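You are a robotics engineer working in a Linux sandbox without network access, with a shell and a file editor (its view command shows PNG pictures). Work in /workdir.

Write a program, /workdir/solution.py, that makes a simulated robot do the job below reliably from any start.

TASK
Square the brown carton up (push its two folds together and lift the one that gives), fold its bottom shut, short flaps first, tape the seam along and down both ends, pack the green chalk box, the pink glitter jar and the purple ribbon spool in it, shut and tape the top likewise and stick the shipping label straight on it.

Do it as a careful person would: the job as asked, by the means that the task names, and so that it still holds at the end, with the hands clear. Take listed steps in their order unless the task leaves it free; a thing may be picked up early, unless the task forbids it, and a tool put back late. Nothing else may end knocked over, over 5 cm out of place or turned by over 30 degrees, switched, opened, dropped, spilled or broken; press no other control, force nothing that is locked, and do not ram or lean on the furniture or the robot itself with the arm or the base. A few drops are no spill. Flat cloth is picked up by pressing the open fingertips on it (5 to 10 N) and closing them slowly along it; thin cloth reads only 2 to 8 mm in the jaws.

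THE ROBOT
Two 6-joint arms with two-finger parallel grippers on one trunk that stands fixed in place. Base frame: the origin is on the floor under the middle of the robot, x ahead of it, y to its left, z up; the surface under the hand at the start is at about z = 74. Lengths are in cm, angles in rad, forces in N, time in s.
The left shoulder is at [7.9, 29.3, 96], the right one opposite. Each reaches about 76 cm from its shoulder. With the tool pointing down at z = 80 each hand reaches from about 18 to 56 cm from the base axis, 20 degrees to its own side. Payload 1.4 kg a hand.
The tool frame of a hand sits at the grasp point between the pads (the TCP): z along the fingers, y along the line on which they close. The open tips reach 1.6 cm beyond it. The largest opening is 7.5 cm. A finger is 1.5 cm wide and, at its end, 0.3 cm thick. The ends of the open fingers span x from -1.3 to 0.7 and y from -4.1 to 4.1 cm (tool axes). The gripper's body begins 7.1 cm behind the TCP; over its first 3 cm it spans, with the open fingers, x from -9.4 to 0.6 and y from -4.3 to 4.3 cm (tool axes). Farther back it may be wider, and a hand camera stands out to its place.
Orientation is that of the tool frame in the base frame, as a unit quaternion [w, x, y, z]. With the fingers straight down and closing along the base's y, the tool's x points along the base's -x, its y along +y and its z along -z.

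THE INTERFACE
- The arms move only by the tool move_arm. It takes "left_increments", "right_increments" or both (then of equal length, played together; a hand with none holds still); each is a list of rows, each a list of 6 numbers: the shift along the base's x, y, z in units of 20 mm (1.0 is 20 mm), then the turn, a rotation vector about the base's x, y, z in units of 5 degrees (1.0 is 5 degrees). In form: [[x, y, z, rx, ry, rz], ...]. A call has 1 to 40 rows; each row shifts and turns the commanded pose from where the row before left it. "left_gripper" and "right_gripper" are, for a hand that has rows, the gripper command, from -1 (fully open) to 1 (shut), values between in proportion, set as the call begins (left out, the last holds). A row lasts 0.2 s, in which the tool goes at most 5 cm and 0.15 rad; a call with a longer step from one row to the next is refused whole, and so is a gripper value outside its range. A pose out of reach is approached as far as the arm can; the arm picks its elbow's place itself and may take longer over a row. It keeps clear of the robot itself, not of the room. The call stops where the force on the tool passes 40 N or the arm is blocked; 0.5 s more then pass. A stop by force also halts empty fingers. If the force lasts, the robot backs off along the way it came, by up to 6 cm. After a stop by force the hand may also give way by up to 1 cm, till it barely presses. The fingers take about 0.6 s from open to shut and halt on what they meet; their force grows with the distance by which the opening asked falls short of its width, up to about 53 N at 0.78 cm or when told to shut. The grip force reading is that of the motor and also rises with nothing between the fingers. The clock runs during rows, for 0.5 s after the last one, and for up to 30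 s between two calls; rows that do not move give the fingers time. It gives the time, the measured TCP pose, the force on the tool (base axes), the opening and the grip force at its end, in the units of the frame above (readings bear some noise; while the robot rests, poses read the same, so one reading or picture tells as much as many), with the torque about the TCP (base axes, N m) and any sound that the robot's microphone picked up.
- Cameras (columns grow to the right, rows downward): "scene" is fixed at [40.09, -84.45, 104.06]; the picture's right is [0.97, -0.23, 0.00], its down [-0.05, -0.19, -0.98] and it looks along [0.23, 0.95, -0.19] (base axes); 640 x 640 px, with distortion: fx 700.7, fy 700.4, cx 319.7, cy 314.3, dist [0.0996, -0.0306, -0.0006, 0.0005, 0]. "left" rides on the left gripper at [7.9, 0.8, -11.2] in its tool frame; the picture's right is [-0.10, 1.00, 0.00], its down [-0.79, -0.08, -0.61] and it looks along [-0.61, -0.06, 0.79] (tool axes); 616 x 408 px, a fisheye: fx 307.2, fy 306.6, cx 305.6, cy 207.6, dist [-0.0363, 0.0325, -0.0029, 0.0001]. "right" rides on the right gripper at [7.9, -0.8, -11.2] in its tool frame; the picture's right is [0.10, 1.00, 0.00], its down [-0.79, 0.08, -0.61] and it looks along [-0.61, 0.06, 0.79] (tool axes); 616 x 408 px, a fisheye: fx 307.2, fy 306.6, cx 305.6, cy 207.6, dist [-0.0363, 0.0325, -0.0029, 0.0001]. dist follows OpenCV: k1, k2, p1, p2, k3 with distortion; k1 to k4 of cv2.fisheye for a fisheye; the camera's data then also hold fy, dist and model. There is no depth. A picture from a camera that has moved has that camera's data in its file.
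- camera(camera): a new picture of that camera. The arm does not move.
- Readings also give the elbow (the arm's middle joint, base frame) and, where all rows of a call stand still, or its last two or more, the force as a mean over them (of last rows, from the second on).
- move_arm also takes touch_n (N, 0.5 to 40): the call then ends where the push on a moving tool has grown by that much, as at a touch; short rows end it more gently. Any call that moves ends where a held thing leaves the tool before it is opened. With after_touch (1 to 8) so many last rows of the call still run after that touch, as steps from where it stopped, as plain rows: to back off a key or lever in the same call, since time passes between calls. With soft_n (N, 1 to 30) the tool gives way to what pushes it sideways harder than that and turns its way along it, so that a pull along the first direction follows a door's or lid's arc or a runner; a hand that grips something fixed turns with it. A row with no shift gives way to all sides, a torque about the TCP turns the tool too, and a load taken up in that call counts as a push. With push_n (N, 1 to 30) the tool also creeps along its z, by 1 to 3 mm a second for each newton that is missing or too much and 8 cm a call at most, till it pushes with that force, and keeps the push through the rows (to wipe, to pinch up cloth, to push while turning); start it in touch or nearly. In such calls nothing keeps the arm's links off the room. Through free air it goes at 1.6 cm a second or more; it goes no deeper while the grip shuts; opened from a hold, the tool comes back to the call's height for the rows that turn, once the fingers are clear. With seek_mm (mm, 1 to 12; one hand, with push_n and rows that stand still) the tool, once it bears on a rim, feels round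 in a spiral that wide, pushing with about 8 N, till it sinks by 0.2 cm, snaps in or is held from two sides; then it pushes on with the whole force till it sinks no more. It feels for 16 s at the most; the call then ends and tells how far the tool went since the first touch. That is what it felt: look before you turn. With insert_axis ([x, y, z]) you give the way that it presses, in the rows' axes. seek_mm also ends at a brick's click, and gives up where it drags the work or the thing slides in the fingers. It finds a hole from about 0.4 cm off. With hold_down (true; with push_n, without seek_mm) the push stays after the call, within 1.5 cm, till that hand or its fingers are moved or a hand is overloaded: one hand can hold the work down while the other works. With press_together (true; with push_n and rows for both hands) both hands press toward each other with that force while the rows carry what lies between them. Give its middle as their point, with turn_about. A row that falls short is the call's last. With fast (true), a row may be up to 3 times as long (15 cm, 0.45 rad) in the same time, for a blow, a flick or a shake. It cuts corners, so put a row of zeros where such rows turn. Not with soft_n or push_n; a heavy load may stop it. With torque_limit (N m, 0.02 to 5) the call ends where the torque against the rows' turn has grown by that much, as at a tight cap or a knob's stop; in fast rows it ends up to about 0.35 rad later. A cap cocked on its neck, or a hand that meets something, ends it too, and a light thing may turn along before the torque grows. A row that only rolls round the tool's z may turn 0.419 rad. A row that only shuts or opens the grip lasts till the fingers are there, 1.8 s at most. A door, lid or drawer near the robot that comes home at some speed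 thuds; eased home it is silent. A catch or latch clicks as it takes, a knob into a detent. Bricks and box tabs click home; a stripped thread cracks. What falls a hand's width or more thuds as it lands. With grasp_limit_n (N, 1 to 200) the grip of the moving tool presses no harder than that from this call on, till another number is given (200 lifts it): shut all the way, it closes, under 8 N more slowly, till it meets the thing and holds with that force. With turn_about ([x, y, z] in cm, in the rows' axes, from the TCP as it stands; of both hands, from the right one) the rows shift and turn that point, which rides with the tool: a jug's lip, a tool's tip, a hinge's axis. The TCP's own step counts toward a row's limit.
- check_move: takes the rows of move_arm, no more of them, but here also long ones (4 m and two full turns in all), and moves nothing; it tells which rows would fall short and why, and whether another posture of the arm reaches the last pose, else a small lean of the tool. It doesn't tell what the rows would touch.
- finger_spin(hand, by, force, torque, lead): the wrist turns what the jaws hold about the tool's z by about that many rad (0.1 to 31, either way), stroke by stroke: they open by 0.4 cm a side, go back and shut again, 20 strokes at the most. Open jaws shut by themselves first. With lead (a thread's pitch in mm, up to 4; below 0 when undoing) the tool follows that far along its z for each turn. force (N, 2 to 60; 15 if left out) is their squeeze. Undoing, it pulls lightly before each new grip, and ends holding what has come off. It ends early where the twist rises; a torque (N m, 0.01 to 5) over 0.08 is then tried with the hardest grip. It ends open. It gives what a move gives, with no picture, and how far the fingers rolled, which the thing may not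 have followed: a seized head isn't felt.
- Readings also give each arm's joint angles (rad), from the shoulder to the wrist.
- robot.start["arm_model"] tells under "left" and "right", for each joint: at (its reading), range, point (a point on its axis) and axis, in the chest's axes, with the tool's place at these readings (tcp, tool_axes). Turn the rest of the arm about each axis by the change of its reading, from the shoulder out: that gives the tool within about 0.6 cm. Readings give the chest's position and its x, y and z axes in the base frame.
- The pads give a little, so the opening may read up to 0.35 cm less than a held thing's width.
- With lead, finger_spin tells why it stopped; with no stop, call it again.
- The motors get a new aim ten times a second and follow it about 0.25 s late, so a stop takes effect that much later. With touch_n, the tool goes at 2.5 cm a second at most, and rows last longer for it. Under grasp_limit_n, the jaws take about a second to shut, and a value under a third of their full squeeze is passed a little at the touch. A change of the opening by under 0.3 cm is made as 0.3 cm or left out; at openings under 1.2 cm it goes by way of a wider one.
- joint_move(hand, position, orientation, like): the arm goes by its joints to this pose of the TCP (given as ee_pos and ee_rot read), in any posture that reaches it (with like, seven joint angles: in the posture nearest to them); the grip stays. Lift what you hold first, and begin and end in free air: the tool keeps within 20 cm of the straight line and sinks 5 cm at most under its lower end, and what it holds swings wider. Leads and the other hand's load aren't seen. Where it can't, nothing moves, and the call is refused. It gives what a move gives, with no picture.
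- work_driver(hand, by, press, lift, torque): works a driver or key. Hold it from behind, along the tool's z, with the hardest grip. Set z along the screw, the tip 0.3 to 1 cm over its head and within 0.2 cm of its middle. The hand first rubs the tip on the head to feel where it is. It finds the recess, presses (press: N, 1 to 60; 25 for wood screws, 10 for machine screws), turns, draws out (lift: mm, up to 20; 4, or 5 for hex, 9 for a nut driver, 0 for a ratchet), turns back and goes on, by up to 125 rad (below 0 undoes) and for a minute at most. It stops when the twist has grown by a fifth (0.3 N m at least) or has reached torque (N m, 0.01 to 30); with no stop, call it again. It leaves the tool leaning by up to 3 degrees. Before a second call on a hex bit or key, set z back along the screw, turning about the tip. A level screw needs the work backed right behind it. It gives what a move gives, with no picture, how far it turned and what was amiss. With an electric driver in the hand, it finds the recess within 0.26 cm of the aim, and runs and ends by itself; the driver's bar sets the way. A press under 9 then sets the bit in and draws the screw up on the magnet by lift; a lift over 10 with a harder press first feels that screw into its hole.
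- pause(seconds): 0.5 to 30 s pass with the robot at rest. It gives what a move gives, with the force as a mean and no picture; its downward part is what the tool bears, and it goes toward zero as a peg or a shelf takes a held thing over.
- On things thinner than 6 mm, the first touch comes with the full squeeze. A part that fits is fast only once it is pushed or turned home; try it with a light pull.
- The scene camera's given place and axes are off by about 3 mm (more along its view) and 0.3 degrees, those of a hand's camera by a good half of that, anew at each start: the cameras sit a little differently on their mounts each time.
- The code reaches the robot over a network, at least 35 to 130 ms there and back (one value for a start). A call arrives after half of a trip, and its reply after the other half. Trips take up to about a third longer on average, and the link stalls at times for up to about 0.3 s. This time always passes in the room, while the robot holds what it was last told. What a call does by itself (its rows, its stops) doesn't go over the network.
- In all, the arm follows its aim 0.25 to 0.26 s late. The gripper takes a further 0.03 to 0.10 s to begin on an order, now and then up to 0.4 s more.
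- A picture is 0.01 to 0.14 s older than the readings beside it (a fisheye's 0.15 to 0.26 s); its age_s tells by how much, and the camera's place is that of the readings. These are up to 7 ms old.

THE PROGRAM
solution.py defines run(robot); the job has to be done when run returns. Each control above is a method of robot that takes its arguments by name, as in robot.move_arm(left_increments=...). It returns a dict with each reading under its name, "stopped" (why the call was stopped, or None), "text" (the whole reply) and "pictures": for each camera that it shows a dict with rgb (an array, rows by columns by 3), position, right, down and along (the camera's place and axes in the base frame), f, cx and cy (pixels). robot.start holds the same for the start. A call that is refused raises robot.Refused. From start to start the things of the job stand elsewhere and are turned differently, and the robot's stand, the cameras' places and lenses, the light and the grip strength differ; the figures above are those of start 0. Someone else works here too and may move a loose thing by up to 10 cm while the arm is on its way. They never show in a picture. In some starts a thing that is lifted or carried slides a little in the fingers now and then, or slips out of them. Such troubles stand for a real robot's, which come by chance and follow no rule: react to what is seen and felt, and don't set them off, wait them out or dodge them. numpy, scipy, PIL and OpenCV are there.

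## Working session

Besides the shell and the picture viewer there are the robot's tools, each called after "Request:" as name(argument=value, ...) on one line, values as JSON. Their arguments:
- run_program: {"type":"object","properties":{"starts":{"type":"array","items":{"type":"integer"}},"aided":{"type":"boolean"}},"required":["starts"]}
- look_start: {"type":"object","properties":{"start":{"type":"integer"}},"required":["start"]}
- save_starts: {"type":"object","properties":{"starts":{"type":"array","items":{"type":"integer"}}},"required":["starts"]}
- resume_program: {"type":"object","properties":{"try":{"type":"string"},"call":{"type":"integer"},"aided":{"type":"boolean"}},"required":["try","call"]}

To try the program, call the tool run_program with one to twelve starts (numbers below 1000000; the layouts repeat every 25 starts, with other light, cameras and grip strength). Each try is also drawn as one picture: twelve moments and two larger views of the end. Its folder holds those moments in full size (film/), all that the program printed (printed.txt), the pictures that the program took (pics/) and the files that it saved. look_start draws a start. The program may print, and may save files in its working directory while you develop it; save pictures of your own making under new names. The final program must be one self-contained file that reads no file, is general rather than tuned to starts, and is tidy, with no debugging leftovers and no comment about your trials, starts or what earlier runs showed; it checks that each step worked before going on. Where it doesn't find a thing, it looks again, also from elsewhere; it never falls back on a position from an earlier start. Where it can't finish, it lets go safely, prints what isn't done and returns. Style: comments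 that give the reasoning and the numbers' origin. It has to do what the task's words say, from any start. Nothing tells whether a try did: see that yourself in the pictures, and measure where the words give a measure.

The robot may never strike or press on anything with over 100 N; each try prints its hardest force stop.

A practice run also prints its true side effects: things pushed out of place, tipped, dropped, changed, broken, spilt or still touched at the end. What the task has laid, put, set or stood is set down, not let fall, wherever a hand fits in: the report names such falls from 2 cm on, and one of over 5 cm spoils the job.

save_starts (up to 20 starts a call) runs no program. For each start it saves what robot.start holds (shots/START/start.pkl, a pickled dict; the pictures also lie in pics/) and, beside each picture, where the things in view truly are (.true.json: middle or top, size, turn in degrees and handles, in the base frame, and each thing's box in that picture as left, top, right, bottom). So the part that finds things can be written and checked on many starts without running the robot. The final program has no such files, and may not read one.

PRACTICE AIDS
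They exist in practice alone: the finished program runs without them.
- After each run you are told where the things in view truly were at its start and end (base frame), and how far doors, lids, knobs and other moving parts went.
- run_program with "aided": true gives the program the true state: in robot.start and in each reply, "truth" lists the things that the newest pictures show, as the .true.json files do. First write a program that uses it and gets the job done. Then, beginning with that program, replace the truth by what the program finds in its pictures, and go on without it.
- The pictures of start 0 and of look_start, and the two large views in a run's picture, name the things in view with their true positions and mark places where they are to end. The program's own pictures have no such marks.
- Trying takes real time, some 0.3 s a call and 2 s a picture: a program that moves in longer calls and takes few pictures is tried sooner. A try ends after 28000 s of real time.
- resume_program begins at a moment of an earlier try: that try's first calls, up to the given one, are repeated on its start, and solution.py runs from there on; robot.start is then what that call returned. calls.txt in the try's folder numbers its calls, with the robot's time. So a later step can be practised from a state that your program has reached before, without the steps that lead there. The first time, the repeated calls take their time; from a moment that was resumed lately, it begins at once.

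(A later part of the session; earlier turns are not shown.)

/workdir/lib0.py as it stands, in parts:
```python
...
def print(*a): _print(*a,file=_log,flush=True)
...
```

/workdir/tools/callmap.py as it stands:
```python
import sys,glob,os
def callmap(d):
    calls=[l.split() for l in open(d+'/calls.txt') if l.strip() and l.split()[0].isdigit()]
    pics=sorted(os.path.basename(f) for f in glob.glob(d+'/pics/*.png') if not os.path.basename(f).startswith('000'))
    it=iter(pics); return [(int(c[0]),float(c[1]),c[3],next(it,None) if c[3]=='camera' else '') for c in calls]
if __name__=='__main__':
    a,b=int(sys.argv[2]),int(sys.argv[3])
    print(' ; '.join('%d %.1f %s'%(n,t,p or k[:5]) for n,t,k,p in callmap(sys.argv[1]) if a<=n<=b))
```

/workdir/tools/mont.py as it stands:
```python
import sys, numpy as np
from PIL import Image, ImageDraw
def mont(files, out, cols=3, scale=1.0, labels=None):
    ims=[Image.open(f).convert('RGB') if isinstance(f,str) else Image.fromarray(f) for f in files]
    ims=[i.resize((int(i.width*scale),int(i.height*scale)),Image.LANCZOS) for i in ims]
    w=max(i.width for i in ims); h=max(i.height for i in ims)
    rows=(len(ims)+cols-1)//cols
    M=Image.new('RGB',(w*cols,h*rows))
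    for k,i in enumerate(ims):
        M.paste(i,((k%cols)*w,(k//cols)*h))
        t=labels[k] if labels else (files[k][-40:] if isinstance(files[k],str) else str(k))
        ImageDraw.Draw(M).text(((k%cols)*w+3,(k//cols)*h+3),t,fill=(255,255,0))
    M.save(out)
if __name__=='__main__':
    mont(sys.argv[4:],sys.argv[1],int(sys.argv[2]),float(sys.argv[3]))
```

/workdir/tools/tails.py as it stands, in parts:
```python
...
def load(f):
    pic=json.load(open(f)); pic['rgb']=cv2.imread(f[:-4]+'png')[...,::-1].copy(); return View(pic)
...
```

Request:
run_program(starts=[232,227,229,244,245,246,247,248,249], aided=true)

```text
start 232: the program ran to its end; ended at 1423 s after 704 calls; force stops 1, the hardest at 40 N; side effects: none; picture: runs/144_start232/film.png
truly, at the start (base frame, cm): brown carton middle [48.0, -12.6, 74.2], turned -67.0 degrees; green chalk box middle [42.2, 16.0, 75.2], turned 45.0 degrees; brown carton inside top [43.9, -14.3, 81.3], turned -67.0 degrees; pink glitter jar middle [42.6, 3.4, 75.8], turned 72.0 degrees; purple ribbon spool middle [55.1, 34.9, 75.4], turned -176.0 degrees; shipping label middle [62.6, 18.6, 81.5], turned -54.0 degrees; brown carton left bottom flap middle [39.3, -13.0, 74.8], turned to 0.0 degrees (shut 90.0, open 0.0); brown carton front bottom flap middle [40.1, -15.9, 74.2], turned to 0.0 degrees (shut 90.0, open 0.0); brown carton left wall middle [46.9, -9.8, 74.8], turned to 2.0 degrees (shut 90.0, open 0.0); brown carton back bottom flap middle [45.4, -28.9, 75.1], turned to 0.0 degrees (shut 90.0, open 0.0); brown carton left top flap middle [54.5, -6.7, 74.8], turned to 0.0 degrees (shut 90.0, open 0.0); brown carton front top flap middle [56.0, -9.3, 74.2], turned to 0.0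 degrees (shut 90.0, open 0.0); brown carton back wall middle [53.4, -25.5, 75.1], turned to 178.0 degrees (shut 90.0, open 0.0); brown carton back top flap middle [61.4, -22.2, 75.1], turned to 0.0 degrees (shut 90.0, open 0.0); label feeder middle [65.3, 20.6, 77.7], turned -54.0 degrees
truly, at the end (base frame, cm): brown carton middle [57.6, -9.1, 79.2], turned -45.0 degrees; shipping label middle [50.1, -16.8, 84.5], turned -136.0 degrees; blue tape gun middle [44.3, -45.7, 76.9], turned 3.0 degrees; brown carton back wall middle [47.5, -19.4, 79.2], turned to 90.8 degrees (shut 90.0, open 0.0); brown carton back top flap middle [50.0, -16.9, 84.3], turned to 90.2 degrees (shut 90.0, open 0.0)
truly, parts that move: brown carton left bottom flap turns from 90 (shut) to 0 (open) degrees: 0 at the start, 0 to 146.2 on the way, 89.7 at the end; brown carton front bottom flap turns from 90 (shut) to 0 (open) degrees: 0 at the start, -1.4 to 90.3 on the way, 90 at the end; brown carton left wall turns from 90 (shut) to 0 (open) degrees: 2 at the start, 2 to 135 on the way, 89.2 at the end; brown carton back bottom flap turns from 90 (shut) to 0 (open) degrees: 0 at the start, -16.2 to 90.3 on the way, 90 at the end; brown carton left top flap turns from 90 (shut) to 0 (open) degrees: 0 at the start, 0 to 145.4 on the way, 89.8 at the end; brown carton front top flap turns from 90 (shut) to 0 (open) degrees: 0 at the start, -0.2 to 90.2 on the way, 90.1 at the end; brown carton back wall turns from 90 (shut) to 0 (open) degrees: 178 at the start, 45 to 178 on the way, 90.8 at the end; brown carton back top flap turns from 90 (shut) to 0 (open) degrees: 0 at the start, -1.6 to 90.3 on the way, 90.2 at the end
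Could not make room: stopped in row 3 (right hand): the arm was blocked (hand on something outside); the commanded pose is now the measured one
Could not make room: stopped in row 29 (right hand): the force on the tool passed its limit at 40 N (the readings are from after the stop); the commanded pose is now the measured one
The carton is packed, taped and labelled.

start 227: the program ran to its end; ended at 1393 s after 682 calls; force stops 0; side effects: none; picture: runs/144_start227/film.png
truly, at the start (base frame, cm): brown carton middle [49.3, -11.9, 74.2], turned -75.0 degrees; green chalk box middle [66.6, 2.2, 75.2], turned -16.0 degrees; brown carton inside top [45.0, -13.0, 81.3], turned -75.0 degrees; pink glitter jar middle [49.8, 10.0, 75.8], turned 68.0 degrees; purple ribbon spool middle [52.7, 22.7, 75.4], turned -170.0 degrees; shipping label middle [67.0, 14.9, 81.5], turned -87.0 degrees; brown carton left bottom flap middle [40.6, -11.1, 74.8], turned to 0.0 degrees (shut 90.0, open 0.0); brown carton front bottom flap middle [41.0, -14.1, 74.2], turned to 0.0 degrees (shut 90.0, open 0.0); brown carton left wall middle [48.5, -8.9, 74.8], turned to 2.0 degrees (shut 90.0, open 0.0); brown carton back bottom flap middle [44.7, -27.6, 75.1], turned to 0.0 degrees (shut 90.0, open 0.0); brown carton right bottom flap middle [45.9, -30.4, 74.4], turned to -0.0 degrees (shut 90.0, open 0.0); brown carton back wall middle [53.0, -25.3, 75.1], turned to 178.0 degrees (shut 90.0, open 0.0); brown carton left top flap middle [56.5, -6.8, 74.8], turned to 0.0 degrees (shut 90.0, open 0.0); brown carton front top flap middle [57.7, -9.6, 74.2], turned to 0.0 degrees (shut 90.0, open 0.0); brown carton right wall middle [53.8, -28.3, 74.4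], turned to 2.0 degrees (shut 90.0, open 0.0); brown carton back top flap middle [61.4, -23.1, 75.1], turned to 0.0 degrees (shut 90.0, open 0.0)
truly, at the end (base frame, cm): brown carton middle [56.9, -11.8, 79.2], turned -43.0 degrees; shipping label middle [50.1, -19.1, 84.5], turned -133.0 degrees; brown carton back wall middle [47.1, -22.4, 79.2], turned to 90.2 degrees (shut 90.0, open 0.0); brown carton back top flap middle [49.5, -19.8, 84.3], turned to 90.2 degrees (shut 90.0, open 0.0)
truly, parts that move: brown carton left bottom flap turns from 90 (shut) to 0 (open) degrees: 0 at the start, -0.9 to 145.1 on the way, 89.7 at the end; brown carton front bottom flap turns from 90 (shut) to 0 (open) degrees: 0 at the start, -1.4 to 90.3 on the way, 90 at the end; brown carton left wall turns from 90 (shut) to 0 (open) degrees: 2 at the start, 2 to 135 on the way, 89.8 at the end; brown carton back bottom flap turns from 90 (shut) to 0 (open) degrees: 0 at the start, -11.6 to 90.2 on the way, 90 at the end; brown carton right bottom flap turns from 90 (shut) to 0 (open) degrees: -0 at the start, -0 to 136.1 on the way, 89.7 at the end; brown carton back wall turns from 90 (shut) to 0 (open) degrees: 178 at the start, 45 to 178 on the way, 90.2 at the end; brown carton left top flap turns from 90 (shut) to 0 (open) degrees: 0 at the start, 0 to 145.2 on the way, 89.9 at the end; brown carton front top flap turns from 90 (shut) to 0 (open) degrees: 0 at the start, -0.1 to 90.3 on the way, 90.2 at the end
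The carton is packed, taped and labelled.

start 229: the program ran to its end; ended at 1423 s after 731 calls; force stops 0; side effects: none; picture: runs/144_start229/film.png
truly, at the start (base frame, cm): brown carton middle [44.4, -12.4, 74.2], turned -110.0 degrees; green chalk box middle [51.5, 4.0, 75.2], turned -89.0 degrees; brown carton inside top [40.2, -10.9, 81.3], turned -110.0 degrees; pink glitter jar middle [28.8, 22.2, 75.8], turned 65.0 degrees; purple ribbon spool middle [59.9, 6.8, 75.4], turned -165.0 degrees; shipping label middle [53.8, 17.5, 81.5], turned -90.0 degrees; brown carton back bottom flap middle [31.5, -22.7, 75.1], turned to 0.0 degrees (shut 90.0, open 0.0); brown carton front bottom flap middle [36.2, -9.5, 74.2], turned to 0.0 degrees (shut 90.0, open 0.0); brown carton left bottom flap middle [37.6, -6.8, 74.8], turned to 0.0 degrees (shut 90.0, open 0.0); brown carton right bottom flap middle [30.9, -25.7, 74.4], turned to -0.0 degrees (shut 90.0, open 0.0); brown carton back wall middle [39.6, -25.6, 75.1], turned to 178.0 degrees (shut 90.0, open 0.0); brown carton left wall middle [45.4, -9.6, 74.8], turned to 2.0 degrees (shut 90.0, open 0.0); label feeder middle [57.1, 17.5, 77.7], turned -90.0 degrees; brown carton back top flap middle [47.8, -28.5, 75.1], turned to 0.0 degrees (shut 90.0, open 0.0); brown carton left top flap middle [53.1, -12.4, 74.8], turned to 0.0 degrees (shut 90.0, open 0.0); brown carton front top flap middle [52.5, -15.3, 74.2], turned to 0.0 degrees (shut 90.0, open 0.0)
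truly, at the end (base frame, cm): brown carton middle [55.5, -10.2, 79.2], turned -48.0 degrees; shipping label middle [47.9, -17.3, 84.5], turned -139.0 degrees; blue tape gun middle [47.3, -50.6, 76.9], turned 10.0 degrees; brown carton back wall middle [44.9, -20.0, 79.2], turned to 90.9 degrees (shut 90.0, open 0.0); brown carton back top flap middle [47.6, -17.6, 84.3], turned to 90.1 degrees (shut 90.0, open 0.0)
truly, parts that move: brown carton back bottom flap turns from 90 (shut) to 0 (open) degrees: 0 at the start, -12.6 to 90.3 on the way, 90 at the end; brown carton front bottom flap turns from 90 (shut) to 0 (open) degrees: 0 at the start, -1.5 to 90.3 on the way, 90 at the end; brown carton left bottom flap turns from 90 (shut) to 0 (open) degrees: 0 at the start, 0 to 146.8 on the way, 89.7 at the end; brown carton right bottom flap turns from 90 (shut) to 0 (open) degrees: -0 at the start, -0 to 139.9 on the way, 89.7 at the end; brown carton back wall turns from 90 (shut) to 0 (open) degrees: 178 at the start, 45.2 to 178 on the way, 90.9 at the end; brown carton left wall turns from 90 (shut) to 0 (open) degrees: 2 at the start, 2 to 134.8 on the way, 89.1 at the end; brown carton back top flap turns from 90 (shut) to 0 (open) degrees: 0 at the start, -1.9 to 90.3 on the way, 90.1 at the end; brown carton left top flap turns from 90 (shut) to 0 (open) degrees: 0 at the start, 0 to 147 on the way, 89.8 at the end
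The carton is packed, taped and labelled.

start 244: the program ran to its end; ended at 1254 s after 630 calls; force stops 0; side effects: none; picture: runs/144_start244/film.png
truly, at the start (base frame, cm): brown carton middle [36.7, -6.5, 74.2], turned -87.0 degrees; green chalk box middle [42.1, 11.0, 75.2], turned -14.0 degrees; brown carton inside top [32.3, -6.7, 81.3], turned -87.0 degrees; pink glitter jar middle [35.6, 20.8, 75.8], turned -18.0 degrees; purple ribbon spool middle [32.4, 32.1, 75.4], turned 57.0 degrees; shipping label middle [55.8, 14.0, 81.5], turned -104.0 degrees; brown carton left bottom flap middle [28.4, -3.9, 74.8], turned to 0.0 degrees (shut 90.0, open 0.0); brown carton left wall middle [36.6, -3.5, 74.8], turned to 2.0 degrees (shut 90.0, open 0.0); brown carton front bottom flap middle [28.1, -6.9, 74.2], turned to 0.0 degrees (shut 90.0, open 0.0); brown carton back bottom flap middle [28.7, -20.9, 75.1], turned to 0.0 degrees (shut 90.0, open 0.0); brown carton back wall middle [37.4, -20.5, 75.1], turned to 178.0 degrees (shut 90.0, open 0.0); brown carton left top flap middle [44.8, -3.2, 74.8], turned to 0.0 degrees (shut 90.0, open 0.0); brown carton front top flap middle [45.4, -6.1, 74.2], turned to 0.0 degrees (shut 90.0, open 0.0); brown carton back top flap middle [46.0, -20.1, 75.1], turned to 0.0 degrees (shut 90.0, open 0.0); label feeder middle [59.0, 13.2, 77.7], turned -104.0 degrees
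truly, at the end (base frame, cm): brown carton middle [56.5, -10.7, 79.2], turned -44.0 degrees; shipping label middle [49.7, -18.4, 84.5], turned -134.0 degrees; blue tape gun middle [46.2, -47.2, 76.9], turned 0.0 degrees; brown carton back wall middle [46.7, -21.2, 79.2], turned to 90.9 degrees (shut 90.0, open 0.0); brown carton back top flap middle [49.2, -18.6, 84.3], turned to 90.2 degrees (shut 90.0, open 0.0)
truly, parts that move: brown carton left bottom flap turns from 90 (shut) to 0 (open) degrees: 0 at the start, 0 to 143.9 on the way, 89.7 at the end; brown carton left wall turns from 90 (shut) to 0 (open) degrees: 2 at the start, 2 to 135 on the way, 89.1 at the end; brown carton front bottom flap turns from 90 (shut) to 0 (open) degrees: 0 at the start, -1.5 to 90.3 on the way, 90 at the end; brown carton back bottom flap turns from 90 (shut) to 0 (open) degrees: 0 at the start, -15.2 to 90.3 on the way, 90 at the end; brown carton back wall turns from 90 (shut) to 0 (open) degrees: 178 at the start, 45 to 178 on the way, 90.9 at the end; brown carton left top flap turns from 90 (shut) to 0 (open) degrees: 0 at the start, 0 to 146.7 on the way, 89.9 at the end; brown carton front top flap turns from 90 (shut) to 0 (open) degrees: 0 at the start, 0 to 90.3 on the way, 90.2 at the end; brown carton back top flap turns from 90 (shut) to 0 (open) degrees: 0 at the start, -0.8 to 90.3 on the way, 90.2 at the end
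The carton is packed, taped and labelled.

start 245: the program ran to its end; ended at 1302 s after 662 calls; force stops 0; side effects: none; picture: runs/144_start245/film.png
truly, at the start (base frame, cm): green chalk box middle [47.4, 19.1, 75.2], turned -159.0 degrees; brown carton inside top [54.2, -4.0, 81.3], turned -176.0 degrees; pink glitter jar middle [49.8, 29.3, 75.8], turned -31.0 degrees; purple ribbon spool middle [34.7, 8.0, 75.4], turned 68.0 degrees; shipping label middle [58.8, 17.5, 81.5], turned -90.0 degrees; brown carton right wall middle [37.6, -9.6, 74.4], turned to 2.0 degrees (shut 90.0, open 0.0); brown carton back wall middle [40.6, -9.4, 75.1], turned to 178.0 degrees (shut 90.0, open 0.0); brown carton right top flap middle [38.2, -17.8, 74.4], turned to -0.0 degrees (shut 90.0, open 0.0); brown carton right bottom flap middle [37.0, -1.4, 74.4], turned to -0.0 degrees (shut 90.0, open 0.0); brown carton back top flap middle [41.2, -18.0, 75.1], turned to 0.0 degrees (shut 90.0, open 0.0); brown carton back bottom flap middle [40.0, -0.8, 75.1], turned to 0.0 degrees (shut 90.0, open 0.0); label feeder middle [62.1, 17.5, 77.7], turned -90.0 degrees; brown carton front top flap middle [55.2, -17.0, 74.2], turned to 0.0 degrees (shut 90.0, open 0.0); brown carton front bottom flap middle [53.9, 0.2, 74.2], turned to 0.0 degrees (shut 90.0, open 0.0); brown carton left wall middle [57.6, -8.2, 74.8], turned to 2.0 degrees (shut 90.0, open 0.0); brown carton left top flap middle [58.1, -16.4, 74.8], turned to 0.0 degrees (shut 90.0, open 0.0)
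truly, at the end (base frame, cm): brown carton middle [53.7, -10.2, 79.2], turned -46.0 degrees; shipping label middle [46.8, -17.6, 84.5], turned -136.0 degrees; blue tape gun middle [51.7, -49.9, 76.9], turned 11.0 degrees; brown carton back wall middle [43.6, -20.4, 79.2], turned to 90.9 degrees (shut 90.0, open 0.0); brown carton back top flap middle [46.2, -17.9, 84.3], turned to 90.2 degrees (shut 90.0, open 0.0)
truly, parts that move: brown carton right wall turns from 90 (shut) to 0 (open) degrees: 2 at the start, 2 to 135 on the way, 89.1 at the end; brown carton back wall turns from 90 (shut) to 0 (open) degrees: 178 at the start, 45 to 178 on the way, 90.9 at the end; brown carton right top flap turns from 90 (shut) to 0 (open) degrees: -0 at the start, -0.1 to 135.5 on the way, 89.9 at the end; brown carton right bottom flap turns from 90 (shut) to 0 (open) degrees: -0 at the start, -0 to 136.1 on the way, 89.7 at the end; brown carton back top flap turns from 90 (shut) to 0 (open) degrees: 0 at the start, -1.5 to 90.3 on the way, 90.2 at the end; brown carton back bottom flap turns from 90 (shut) to 0 (open) degrees: 0 at the start, -15.3 to 90.3 on the way, 90 at the end; brown carton front top flap turns from 90 (shut) to 0 (open) degrees: 0 at the start, 0 to 90.3 on the way, 90.2 at the end; brown carton front bottom flap turns from 90 (shut) to 0 (open) degrees: 0 at the start, -2 to 90.3 on the way, 90.1 at the end
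The carton is packed, taped and labelled.

start 246: the program ran to its end; ended at 1407 s after 704 calls; force stops 0; side effects: none; picture: runs/144_start246/film.png
truly, at the start (base frame, cm): brown carton middle [49.4, -13.1, 74.2], turned -99.0 degrees; green chalk box middle [36.9, 4.6, 75.2], turned 36.0 degrees; brown carton inside top [45.0, -12.4, 81.3], turned -99.0 degrees; pink glitter jar middle [32.5, -6.3, 75.8], turned 153.0 degrees; purple ribbon spool middle [51.0, 6.9, 75.4], turned -62.0 degrees; shipping label middle [64.7, 2.7, 81.5], turned -64.0 degrees; brown carton front bottom flap middle [40.9, -11.7, 74.2], turned to 0.0 degrees (shut 90.0, open 0.0); brown carton left bottom flap middle [41.7, -8.8, 74.8], turned to 0.0 degrees (shut 90.0, open 0.0); brown carton back bottom flap middle [38.7, -25.5, 75.1], turned to 0.0 degrees (shut 90.0, open 0.0); brown carton right bottom flap middle [38.6, -28.6, 74.4], turned to -0.0 degrees (shut 90.0, open 0.0); brown carton left wall middle [49.9, -10.1, 74.8], turned to 2.0 degrees (shut 90.0, open 0.0); brown carton back wall middle [47.2, -26.9, 75.1], turned to 178.0 degrees (shut 90.0, open 0.0); brown carton left top flap middle [58.0, -11.4, 74.8], turned to 0.0 degrees (shut 90.0, open 0.0); brown carton front top flap middle [57.9, -14.4, 74.2], turned to 0.0 degrees (shut 90.0, open 0.0); brown carton back top flap middle [55.8, -28.2, 75.1], turned to 0.0 degrees (shut 90.0, open 0.0)
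truly, at the end (base frame, cm): brown carton middle [57.4, -12.9, 79.2], turned -45.0 degrees; shipping label middle [50.3, -20.4, 84.5], turned -135.0 degrees; blue tape gun middle [55.5, -48.8, 76.9], turned 6.0 degrees; brown carton back wall middle [47.4, -23.3, 79.2], turned to 91.0 degrees (shut 90.0, open 0.0); brown carton back top flap middle [49.9, -20.7, 84.3], turned to 90.1 degrees (shut 90.0, open 0.0); brown carton right top flap middle [57.0, -22.8, 83.9], turned to 89.9 degrees (shut 90.0, open 0.0)
truly, parts that move: brown carton front bottom flap turns from 90 (shut) to 0 (open) degrees: 0 at the start, -1.6 to 90.3 on the way, 90 at the end; brown carton left bottom flap turns from 90 (shut) to 0 (open) degrees: 0 at the start, 0 to 145.2 on the way, 89.7 at the end; brown carton back bottom flap turns from 90 (shut) to 0 (open) degrees: 0 at the start, -17.4 to 90.3 on the way, 90 at the end; brown carton right bottom flap turns from 90 (shut) to 0 (open) degrees: -0 at the start, -0 to 142.5 on the way, 89.7 at the end; brown carton left wall turns from 90 (shut) to 0 (open) degrees: 2 at the start, 2 to 134.1 on the way, 89 at the end; brown carton back wall turns from 90 (shut) to 0 (open) degrees: 178 at the start, 45.9 to 178 on the way, 91 at the end; brown carton left top flap turns from 90 (shut) to 0 (open) degrees: 0 at the start, 0 to 145.7 on the way, 89.9 at the end; brown carton front top flap turns from 90 (shut) to 0 (open) degrees: 0 at the start, 0 to 90.3 on the way, 90.2 at the end
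The carton is packed, taped and labelled.

start 247: the program ran to its end; ended at 1321 s after 675 calls; force stops 0; side effects: none; picture: runs/144_start247/film.png
truly, at the start (base frame, cm): brown carton middle [51.5, -22.5, 74.2], turned -109.0 degrees; green chalk box middle [35.0, 1.4, 75.2], turned 178.0 degrees; brown carton inside top [47.3, -21.1, 81.3], turned -109.0 degrees; pink glitter jar middle [45.3, 5.6, 75.8], turned 76.0 degrees; purple ribbon spool middle [49.6, -4.6, 75.4], turned -148.0 degrees; shipping label middle [62.6, 4.2, 81.5], turned -73.0 degrees; brown carton front bottom flap middle [43.3, -19.7, 74.2], turned to 0.0 degrees (shut 90.0, open 0.0); brown carton left bottom flap middle [44.6, -17.0, 74.8], turned to 0.0 degrees (shut 90.0, open 0.0); brown carton back bottom flap middle [38.8, -33.0, 75.1], turned to 0.0 degrees (shut 90.0, open 0.0); brown carton right bottom flap middle [38.2, -36.0, 74.4], turned to -0.0 degrees (shut 90.0, open 0.0); brown carton left wall middle [52.5, -19.6, 74.8], turned to 2.0 degrees (shut 90.0, open 0.0); brown carton back wall middle [47.0, -35.8, 75.1], turned to 178.0 degrees (shut 90.0, open 0.0); brown carton right wall middle [46.1, -38.6, 74.4], turned to 2.0 degrees (shut 90.0, open 0.0); brown carton left top flap middle [60.3, -22.3, 74.8], turned to 0.0 degrees (shut 90.0, open 0.0); brown carton front top flap middle [59.7, -25.3, 74.2], turned to 0.0 degrees (shut 90.0, open 0.0); brown carton back top flap middle [55.2, -38.5, 75.1], turned to 0.0 degrees (shut 90.0, open 0.0)
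truly, at the end (base frame, cm): brown carton middle [54.5, -10.6, 79.2], turned -44.0 degrees; shipping label middle [47.4, -18.5, 84.5], turned -135.0 degrees; blue tape gun middle [49.6, -64.9, 76.9], turned 23.0 degrees; brown carton back wall middle [44.7, -21.2, 79.2], turned to 91.6 degrees (shut 90.0, open 0.0); brown carton back top flap middle [47.2, -18.6, 84.3], turned to 90.1 degrees (shut 90.0, open 0.0)
truly, parts that move: brown carton front bottom flap turns from 90 (shut) to 0 (open) degrees: 0 at the start, -1.5 to 90.3 on the way, 90 at the end; brown carton left bottom flap turns from 90 (shut) to 0 (open) degrees: 0 at the start, -0.6 to 146 on the way, 89.7 at the end; brown carton back bottom flap turns from 90 (shut) to 0 (open) degrees: 0 at the start, -17.2 to 90.3 on the way, 90 at the end; brown carton right bottom flap turns from 90 (shut) to 0 (open) degrees: -0 at the start, -0 to 145.2 on the way, 89.7 at the end; brown carton left wall turns from 90 (shut) to 0 (open) degrees: 2 at the start, 2 to 135 on the way, 88.4 at the end; brown carton back wall turns from 90 (shut) to 0 (open) degrees: 178 at the start, 45 to 178 on the way, 91.6 at the end; brown carton right wall turns from 90 (shut) to 0 (open) degrees: 2 at the start, 2 to 135 on the way, 88.4 at the end; brown carton left top flap turns from 90 (shut) to 0 (open) degrees: 0 at the start, 0 to 146.2 on the way, 89.9 at the end
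The carton is packed, taped and labelled.

start 248: the program ran to its end; ended at 1288 s after 636 calls; force stops 0; side effects: none; picture: runs/144_start248/film.png
truly, at the start (base frame, cm): brown carton middle [45.6, -12.9, 74.2], turned -94.0 degrees; green chalk box middle [35.9, 13.0, 75.2], turned -142.0 degrees; brown carton inside top [41.2, -12.6, 81.3], turned -94.0 degrees; pink glitter jar middle [51.5, 18.4, 75.8], turned -58.0 degrees; purple ribbon spool middle [57.9, -0.1, 75.4], turned 105.0 degrees; shipping label middle [62.3, 17.5, 81.5], turned -102.0 degrees; brown carton left bottom flap middle [37.6, -9.3, 74.8], turned to 0.0 degrees (shut 90.0, open 0.0); brown carton front bottom flap middle [37.0, -12.3, 74.2], turned to 0.0 degrees (shut 90.0, open 0.0); brown carton back bottom flap middle [36.0, -26.2, 75.1], turned to 0.0 degrees (shut 90.0, open 0.0); brown carton left wall middle [45.8, -9.9, 74.8], turned to 2.0 degrees (shut 90.0, open 0.0); brown carton back wall middle [44.6, -26.8, 75.1], turned to 178.0 degrees (shut 90.0, open 0.0); brown carton left top flap middle [54.0, -10.5, 74.8], turned to 0.0 degrees (shut 90.0, open 0.0); brown carton front top flap middle [54.2, -13.5, 74.2], turned to 0.0 degrees (shut 90.0, open 0.0); brown carton back top flap middle [53.2, -27.5, 75.1], turned to 0.0 degrees (shut 90.0, open 0.0)
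truly, at the end (base frame, cm): brown carton middle [54.4, -9.8, 79.2], turned -41.0 degrees; shipping label middle [48.1, -18.0, 84.5], turned -131.0 degrees; blue tape gun middle [51.9, -51.2, 76.9], turned 31.0 degrees; brown carton back wall middle [45.1, -20.7, 79.2], turned to 90.9 degrees (shut 90.0, open 0.0); brown carton back top flap middle [47.4, -18.0, 84.3], turned to 90.1 degrees (shut 90.0, open 0.0)
truly, parts that move: brown carton left bottom flap turns from 90 (shut) to 0 (open) degrees: 0 at the start, 0 to 145.2 on the way, 89.7 at the end; brown carton front bottom flap turns from 90 (shut) to 0 (open) degrees: 0 at the start, -1.5 to 90.4 on the way, 90.1 at the end; brown carton back bottom flap turns from 90 (shut) to 0 (open) degrees: 0 at the start, -15.1 to 90.3 on the way, 90 at the end; brown carton left wall turns from 90 (shut) to 0 (open) degrees: 2 at the start, 2 to 135 on the way, 89.1 at the end; brown carton back wall turns from 90 (shut) to 0 (open) degrees: 178 at the start, 45 to 178 on the way, 90.9 at the end; brown carton left top flap turns from 90 (shut) to 0 (open) degrees: 0 at the start, 0 to 144.7 on the way, 89.8 at the end; brown carton front top flap turns from 90 (shut) to 0 (open) degrees: 0 at the start, 0 to 90.1 on the way, 90 at the end; brown carton back top flap turns from 90 (shut) to 0 (open) degrees: 0 at the start, -2.3 to 90.3 on the way, 90.1 at the end
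The carton is packed, taped and labelled.

start 249: the program ran to its end; ended at 1296 s after 652 calls; force stops 0; side effects: none; picture: runs/144_start249/film.png
truly, at the start (base frame, cm): brown carton middle [47.8, -32.9, 74.2], turned -116.0 degrees; green chalk box middle [38.0, 1.0, 75.2], turned -18.0 degrees; brown carton inside top [43.8, -31.0, 81.3], turned -116.0 degrees; pink glitter jar middle [53.7, -16.4, 75.8], turned 64.0 degrees; purple ribbon spool middle [35.6, 16.8, 75.4], turned -109.0 degrees; shipping label middle [50.0, 10.8, 81.5], turned -99.0 degrees; brown carton left bottom flap middle [41.7, -26.7, 74.8], turned to 0.0 degrees (shut 90.0, open 0.0); brown carton front bottom flap middle [40.0, -29.2, 74.2], turned to 0.0 degrees (shut 90.0, open 0.0); brown carton back bottom flap middle [34.0, -41.8, 75.1], turned to 0.0 degrees (shut 90.0, open 0.0); brown carton left wall middle [49.1, -30.2, 74.8], turned to 2.0 degrees (shut 90.0, open 0.0); brown carton back wall middle [41.8, -45.6, 75.1], turned to 178.0 degrees (shut 90.0, open 0.0); brown carton left top flap middle [56.6, -33.8, 74.8], turned to 0.0 degrees (shut 90.0, open 0.0); brown carton front top flap middle [55.6, -36.7, 74.2], turned to 0.0 degrees (shut 90.0, open 0.0); brown carton back top flap middle [49.6, -49.3, 75.1], turned to 0.0 degrees (shut 90.0, open 0.0); label feeder middle [53.2, 10.3, 77.7], turned -99.0 degrees; leaflet middle [76.1, -28.6, 87.3], turned -99.0 degrees
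truly, at the end (base frame, cm): brown carton middle [55.3, -9.8, 79.2], turned -47.0 degrees; shipping label middle [47.8, -17.1, 84.5], turned -138.0 degrees; brown carton back wall middle [44.8, -19.6, 79.2], turned to 90.9 degrees (shut 90.0, open 0.0); brown carton back top flap middle [47.5, -17.2, 84.3], turned to 90.1 degrees (shut 90.0, open 0.0)
truly, parts that move: brown carton left bottom flap turns from 90 (shut) to 0 (open) degrees: 0 at the start, 0 to 145.7 on the way, 89.7 at the end; brown carton front bottom flap turns from 90 (shut) to 0 (open) degrees: 0 at the start, -2 to 90.3 on the way, 90 at the end; brown carton back bottom flap turns from 90 (shut) to 0 (open) degrees: 0 at the start, -19.5 to 90.3 on the way, 90 at the end; brown carton left wall turns from 90 (shut) to 0 (open) degrees: 2 at the start, 2 to 133.1 on the way, 89.1 at the end; brown carton back wall turns from 90 (shut) to 0 (open) degrees: 178 at the start, 46.9 to 178 on the way, 90.9 at the end; brown carton left top flap turns from 90 (shut) to 0 (open) degrees: 0 at the start, 0 to 145.5 on the way, 89.8 at the end; brown carton front top flap turns from 90 (shut) to 0 (open) degrees: 0 at the start, 0 to 90 on the way, 89.9 at the end; brown carton back top flap turns from 90 (shut) to 0 (open) degrees: 0 at the start, -1.5 to 90.3 on the way, 90.1 at the end
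The carton is packed, taped and labelled.
```

```bash
cd /workdir; ls; sed -n 1,80p runs/144_start232/log.txt | cut -c1-220
```

```text
build.py
exp.py
final.py
final_114.py
final_130.py
final_142.py
lib0.py
old
pics
runs
shots
solution.py
src
src_113
start0
tools
view
  sees flat carton [ 50.6 -19.  110.9] 0.88 3
  scenes [np.float64(1.0)]
calibration 21 [195, 196, 197] 0.59 11.19 [ 48.3 -19.4 113.7]
calibration 20 [195, 196, 197] 0.33 0.8 [ 48.9 -19.1 112.5]
  sees leaflet [78.6 -8.1 -1.7] 0.67 21
  sees feeder [61.  18.1 36.2] 0.77 21
  sees gun [ 78.2 -49.7  -2.3] 0.7 21
  sees chalk box [40.8 15.7 45.4] 0.65 21
  sees ribbon spool [53.5 34.6  0. ] 0.74 21
  sees glitter jar [40.8  3.2  0. ] 0.68 21
offset [-1.9 -0.   0. ]
CKPT 1 40 71.7
===== 1 make room
  place to fold and tape [ 46.5 -13.  137. ] 1.12
  place to fold and tape [ 51.  -14.5 137. ] 1.17
  place to pack [40. -2. 50.] 0.88
  stand 23 90 left [130, 1]
  place to square the carton [ 45. -22.  81.] 0.82
  CPU 40 34.62 MB 443
  hover 42 chalk box [0.1 0.  0.1] 0.71
      err -0.2 -0.4 yaw 0.5
  hover 48 chalk box [ 0.2 -0.1 -0.7] 0.77
      err -0.4 -0.6 yaw -0.1
#49 chalk box l tip 39.1 14.2 74.8 lag -0.1 -0.0 0.0 (0 0 1) F (0 -1 1) g 5.23
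    chalk box in box 35.9 0.9 10.7 tilt 0 in hand -2.1 0.5 0.4
  moves chalk box left [40.8 15.8 45.5] [36. 32.  0.] 3
  hover 59 glitter jar [ 0.1 -0.   0. ] 0.61
      err 0.0 0.3 
  hover 65 glitter jar [-0. -0.  0.] 0.58
      err 0.0 0.3 
#66 glitter jar l tip 41.1 3.2 76.0 lag -0.0 -0.1 0.0 (0 0 0) F (0 0 2) g 4.49
    glitter jar in box 23.8 1.3 6.3 tilt 0 in hand -0.5 -0.2 1.7
  moves glitter jar left [40.9  3.2  0. ] [42. 24. 20.] 3
  place to lay the gun [ 70.5 -47.8  36. ] 1.08
  place to lay the gun aside [ 77. -66.  12.] 1.12
  CPU 75 19.56 MB 443
  sees gun [ 57.2 -37.  179.6] 0.52 2
  reach over ['right'] 0.51 ['-10.5 6.2 5.3']
  STOP 84 stopped in row 3 (right hand): the arm was blocked (hand on something outside); the commanded pose is now the measured one
TROUBLE stopped in row 3 (right hand): the arm was blocked (hand on something outside); the commanded pose is now the measured one ['move_gun:take_gun(rig, lambda gun: carry_grip(rig', 'take_gun:fetch_gun(rig)', 'fetch_g
  catch up 86 right False [-0.7  0.1 -1. ] [-0.1  2.2 -0.5]
  place to fold and tape [ 46.5 -13.  137. ] 1.12
  place to fold and tape [ 51.  -14.5 137. ] 1.17
  place to pack [40. -2. 50.] 1.03
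  stand 26 90 left [135, 1]
  place to square the carton [ 45. -16.  92.] 0.83
  place to lay the gun [ 50.2 -43.1  72. ] 1.08
  place to lay the gun aside [ 53.  -62.9  24. ] 1.07
  CPU 87 29.69 MB 443
  sees gun [ 62.7 -32.  145.1] 0.5 2
  reach over ['right'] 0.51 ['-10.5 6.2 5.3']
  ERR 95 right [-0.003, 0.082, 0.056, 0.166] move
  STOP 96 stopped in row 29 (right hand): the force on the tool passed its limit at 40 N (the readings are from after the stop); the commanded pose is
TROUBLE stopped in row 29 (right hand): the force on the tool passed its limit at 40 N (the readings are from after the stop); the commanded pose is now the m ['move_gun:take_gun(rig, lambda gun: carry_grip(rig', 'take_g
  catch up 98 right False [ 0.5 -0.2  0.6] [ 0.5 -0.9 -0.1]
  place to fold and tape [ 46.5 -13.  137. ] 1.12
  place to fold and tape [ 51.  -14.5 137. ] 1.17
  place to pack [40. -2. 50.] 1.03
  stand 26 90 left [135, 1]
  place to square the carton [ 45. -16.  92.] 0.83
  place to lay the gun [ 51.3 -41.9  48. ] 1.07
  place to lay the gun aside [ 52.5 -59.8  36. ] 1.06
  CPU 99 21.37 MB 443
  sees gun [ 56.8 -50.5   1.6] 0.63 2
  hover 105 gun [0.3 0.5 0.5] 0.82
      err -0.2 0.3 yaw 0.1
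  hover 111 gun [0.3 0.1 0.1] 0.77
      err -0.5 0.4 yaw 0.2
#112 gun r tip 35.7 -47.6 74.7 lag -0.1 -0.1 -0.2 (0 0 0) F (-1 0 3) g 2.18
    gun centre off -0.0 -0.4 0.2 yaw 3.0 tilt 0
    gun centre off -0.3 -0.5 0.2 yaw 36.0 tilt 0
      err -0.0 0.5 yaw 0.0
      err -0.0 0.5 yaw 0.0
  sees gun [ 52.7 -60.1  35.8] 0.72 2
CKPT 2 125 310.6
===== 2 square the carton
  sees flat carton [ 48.9 -19.3 112.5] 0.96 3
  #130 flat [ 48.9 -19.2 112.6] err [-0.   0.  -0.1] 2
  reach over ['right'] 1.2 ['0.0 0.0 0.6']
  confirm [0. 0. 0.] 0.94 0.94
```

```bash
cd /workdir; cat runs/144_start232/printed.txt | cut -c1-250 | head -60; ls runs/144_start232; python3 tools/callmap.py runs/144_start232 75 106
```

```text
Could not make room: stopped in row 3 (right hand): the arm was blocked (hand on something outside); the commanded pose is now the measured one
Could not make room: stopped in row 29 (right hand): the force on the tool passed its limit at 40 N (the readings are from after the stop); the commanded pose is now the measured one
The carton is packed, taped and labelled.
calls.txt
ckpt_1.pkl
ckpt_10.pkl
ckpt_11.pkl
ckpt_12.pkl
ckpt_2.pkl
ckpt_3.pkl
ckpt_4.pkl
ckpt_5.pkl
ckpt_6.pkl
ckpt_7.pkl
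ckpt_8.pkl
ckpt_9.pkl
film
film.png
log.txt
pics
printed.txt
see_192.pkl
see_207.pkl
see_231.pkl
see_247.pkl
see_263.pkl
see_332.pkl
see_346.pkl
see_360.pkl
see_373.pkl
see_397.pkl
see_422.pkl
see_447.pkl
see_460.pkl
see_473.pkl
see_499.pkl
see_515.pkl
see_531.pkl
see_597.pkl
see_642.pkl
solution.py
survey.pkl
tape0.pkl
tape1.pkl
75 153.3 move_ ; 76 175.6 move_ ; 77 175.7 094_right.png ; 78 178.7 move_ ; 79 178.8 096_right.png ; 80 183.8 move_ ; 81 187.0 move_ ; 82 191.0 move_ ; 83 192.7 move_ ; 84 194.4 move_ ; 85 195.4 move_ ; 86 199.2 move_ ; 87 200.4 move_ ; 88 232.0 move_ ; 89 232.1 109_right.png ; 90 234.7 move_ ; 91 234.7 111_right.png ; 92 238.0 move_ ; 93 241.9 move_ ; 94 243.6 move_ ; 95 244.8 move_ ; 96 251.1 move_ ; 97 252.0 move_ ; 98 254.7 move_ ; 99 255.8 move_ ; 100 279.6 move_ ; 101 279.6 123_right.png ; 102 282.0 move_ ; 103 282.0 125_right.png ; 104 285.6 move_ ; 105 285.7 127_right.png ; 106 286.9 move_
```

```bash
cd /workdir; cat shots/7/pics/*scene*.true.json | head -c 3000; echo; grep -n "def fetch_gun" -A60 src/60_tape.py
```

```text
{"time_s": 0.0, "things": [{"name": "brown carton", "centre": [48.0, -12.6, 74.2], "size": [20.0, 10.1, 0.4], "yaw": -67.0, "tilt": 0, "foot_top_z": [74.0, 74.3]}, {"name": "green chalk box", "centre": [42.2, 16.0, 75.2], "size": [8.8, 5.2, 2.4], "yaw": 45.0, "tilt": 0, "foot_top_z": [74.0, 76.4], "box": [205, 287, 255, 321]}, {"name": "brown carton inside", "top": [43.9, -14.3, 81.3], "size": [18.8, 12.8], "yaw": -67.0}, {"name": "pink glitter jar", "centre": [42.6, 3.4, 75.8], "size": [4.6, 4.6, 3.6], "yaw": 72.0, "tilt": 0, "foot_top_z": [74.0, 77.6], "box": [237, 313, 266, 343]}, {"name": "purple ribbon spool", "centre": [55.1, 34.9, 75.4], "size": [5.2, 5.2, 2.8], "yaw": -176.0, "tilt": 0, "foot_top_z": [74.0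, 76.8], "box": [255, 252, 280, 272]}, {"name": "shipping label", "centre": [62.6, 18.6, 81.5], "size": [6.2, 10.0, 0.0], "yaw": -54.0, "tilt": 0, "foot_top_z": [81.4, 81.6], "box": [301, 244, 355, 264]}, {"name": "brown carton left bottom flap", "centre": [39.3, -13.0, 74.8], "handles": [[37.6, -16.1, 74.9]], "moves": "turns", "axis": [0.38, -0.92, 0.03], "pivot": [42.6, -11.6, 74.8], "now": 0.0, "shut_open": [90.0, 0.0], "box": [213, 361, 314, 416]}, {"name": "brown carton front bottom flap", "centre": [40.1, -15.9, 74.2], "handles": [[36.3, -14.0, 74.2]], "moves": "turns", "axis": [-0.38, 0.92, 0.0], "pivot": [43.4, -14.6, 74.2], "now": 0.0, "shut_open": [90.0, 0.0], "box": [211, 380, 310, 443]}, {"name": "brown carton left wall", "centre": [46.9, -9.8, 74.8], "moves": "turns", "axis": [-0.92, -0.38, 0.0], "pivot": [49.6, -16.3, 74.9], "now": 2.0, "shut_open": [90.0, 0.0], "box": [251, 341, 361, 394]}, {"name": "brown carton back bottom flap", "centre": [45.4, -28.9, 75.1], "handles": [[44.2, -32.9, 75.1]], "moves": "turns", "axis": [0.38, -0.92, 0.0], "pivot": [48.7, -27.5, 75.1], "now": 0.0, "shut_open": [90.0, 0.0], "box": [275, 395, 437, 497]}, {"name": "brown carton left top flap", "centre": [54.5, -6.7, 74.8], "handles": [[57.0, -5.6, 74.8]], "moves": "turns", "axis": [-0.38, 0.92, -0.03], "pivot": [51.2, -8.0, 74.8], "now": 0.0, "shut_open": [90.0, 0.0], "box": [298, 328, 391, 369]}, {"name": "brown carton front top flap", "centre": [56.0, -9.3, 74.2], "handles": [[58.5, -8.3, 74.2]], "moves": "turns", "axis": [0.38, -0.92, 0.0], "pivot": [52.7, -10.7, 74.2], "now": 0.0, "shut_open": [90.0, 0.0], "box": [364, 355, 390, 369]}, {"name": "brown carton back wall", "centre": [53.4, -25.5, 75.1], "moves": "turns", "axis": [-0.92, -0.38, 0.0], "pivot": [57.3, -34.8, 74.9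], "now": 178.0, "shut_open": [90.0, 0.0], "box": [313, 368, 489, 468]}, {"name": "brown carton right bottom flap", "centre": [47.0, -31.5, 74.4], "handles": [[43.6, -30.5, 74.3]], "moves": "turns", "axis": [-0.38, 0.92, -0.03], "pivot": [50.3, -30.1, 74.4], "now": -0.0, "shut_open": [90.0, 0.0], "box": [310, 441, 438, 498]}, {"name": "label feeder", "centre": [65.3, 20.6, 77.7], "size": [12.0, 11.8, 7.5], "yaw": -54.0, "tilt": 0, "foot_top_z": [74.0, 81.5], "box": [29
39:def fetch_gun(rig):
40-    """Finds the gun. If it has fallen, or been moved, out of reach, a fingertip on its roll
41-    slides it to where its handle can be taken however it is turned."""
42-    for _ in range(4):
43-        gun = find(rig, "gun", "right")
44-        grip = gun @ carry_grip(rig, gun)
45-        leaning = eased(rig, "right", grip)
46-        if rig.margin("right", leaning) > 0.08 and alike(leaning, grip, 1, 19):
47-            return
48-        way = [gun + t * (vec(40, -45, TABLE + ROLL[2]) - gun(ROLL)) for t in np.linspace(0, 1, 5)]
49-        grips = reach_over(rig, "gun", way, [{"right": ROLL}])
50-        put(rig, "gun", way[2])  # it may stay behind
51-        slide(rig, grips, way, 4 * unit(way[-1].p - gun.p) - 7 * Z)  # the pull keeps the soft wrist from giving way
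52-    raise Trouble("the gun is out of reach")
53-
54-
55-def take_gun(rig, choose):
56-    fetch_gun(rig)
57-    grip = close_in(rig, "right", "gun", choose, 6.0, hover=7)
58-    rig.homes.setdefault("gun", rig.things["gun"])
59-    rig.grip("right", 0, grasp_limit_n=200)
60-    st(rig, 'gun', 'right')  # DEV
61-    if not -0.4 < rig.gap("right") - HANDLE < 0.7:
62-        raise Trouble("missed the gun's handle")
63-    burden(rig, grip)
64-    del rig.room["gun"]
65-    rise(rig, "right", 5, speed=1.0)
66-    showgun(rig, grip)  # DEV
67-
68-
69-def lay_gun(rig, place):
70-    grip = rig.arms["right"].holds[1]
71-    travel(rig, "right", eased(rig, "right", place @ grip + 4 * Z), speed=2.2)
72-    rig.settle("right")
73-    showgun(rig, grip)  # DEV
74-    rig.go("right", eased(rig, "right", place @ grip), speed=0.6)
75-    rig.arms["right"].empty()
76-    put(rig, "gun", place)
77-    rig.go("right", rig.aim("right"))  # the arm no longer bears its weight
78-    rig.grip("right", 6.0)
79-    showerr(rig, "gun", place)  # DEV
80-    rise(rig, "right", 7)
81-    showerr(rig, "gun", place)  # DEV
82-
83-
84-def move_gun(rig, place):
85-    for _ in range(3):
86-        if alike(rig.things["gun"], place, 2.5, 8):
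87-            return
88-        take_gun(rig, lambda gun: carry_grip(rig, gun, place))
89-        lay_gun(rig, place)
90-        find(rig, "gun", "right")
91-    raise Trouble("the gun does not come to lie where it should")
92-
93-
94-def measure_grip(rig):
95-    """How the gun truly sits in the working grip, from the rims of its roll and core in the hand's camera."""
96-    def grip(dx, dy, dz, pitch):
97-        return WORK_GRIP.turned(rot(Y, pitch), WORK_GRIP.p) + (dx, dy, dz)
98-
99-    def misses(numbers):
```

```bash
cd /workdir; python3 - <<'E'
import json,glob
for f in sorted(glob.glob('shots/7/pics/*.true.json')):
    d=json.load(open(f))
    for t in d['things']:
        if 'gun' in t['name'] or 'tape' in t['name']: print(f,t)
E
rm -f view/a.png; python3 tools/mont.py view/a.png 3 0.8 runs/144_start232/pics/094_right.png runs/144_start232/pics/096_right.png runs/144_start232/pics/109_right.png runs/144_start232/pics/111_right.png runs/144_start232/pics/123_right.png runs/144_start232/pics/125_right.png; ls runs/144_start232/pics | head -60 | tr '\n' ' '
```

```text
000_left.json 000_left.png 000_right.json 000_right.png 000_scene.json 000_scene.png 001_left.json 001_left.png 002_right.json 002_right.png 004_scene.json 004_scene.png 006_right.json 006_right.png 007_scene.json 007_scene.png 009_right.json 009_right.png 011_right.json 011_right.png 014_right.json 014_right.png 017_right.json 017_right.png 019_right.json 019_right.png 022_right.json 022_right.png 024_right.json 024_right.png 028_left.json 028_left.png 031_left.json 031_left.png 033_left.json 033_left.png 036_left.json 036_left.png 039_left.json 039_left.png 041_left.json 041_left.png 043_left.json 043_left.png 046_left.json 046_left.png 049_scene.json 049_scene.png 052_left.json 052_left.png 059_left.json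 059_left.png 073_left.json 073_left.png 079_left.json 079_left.png 094_right.json 094_right.png 096_right.json 096_right.png 
```

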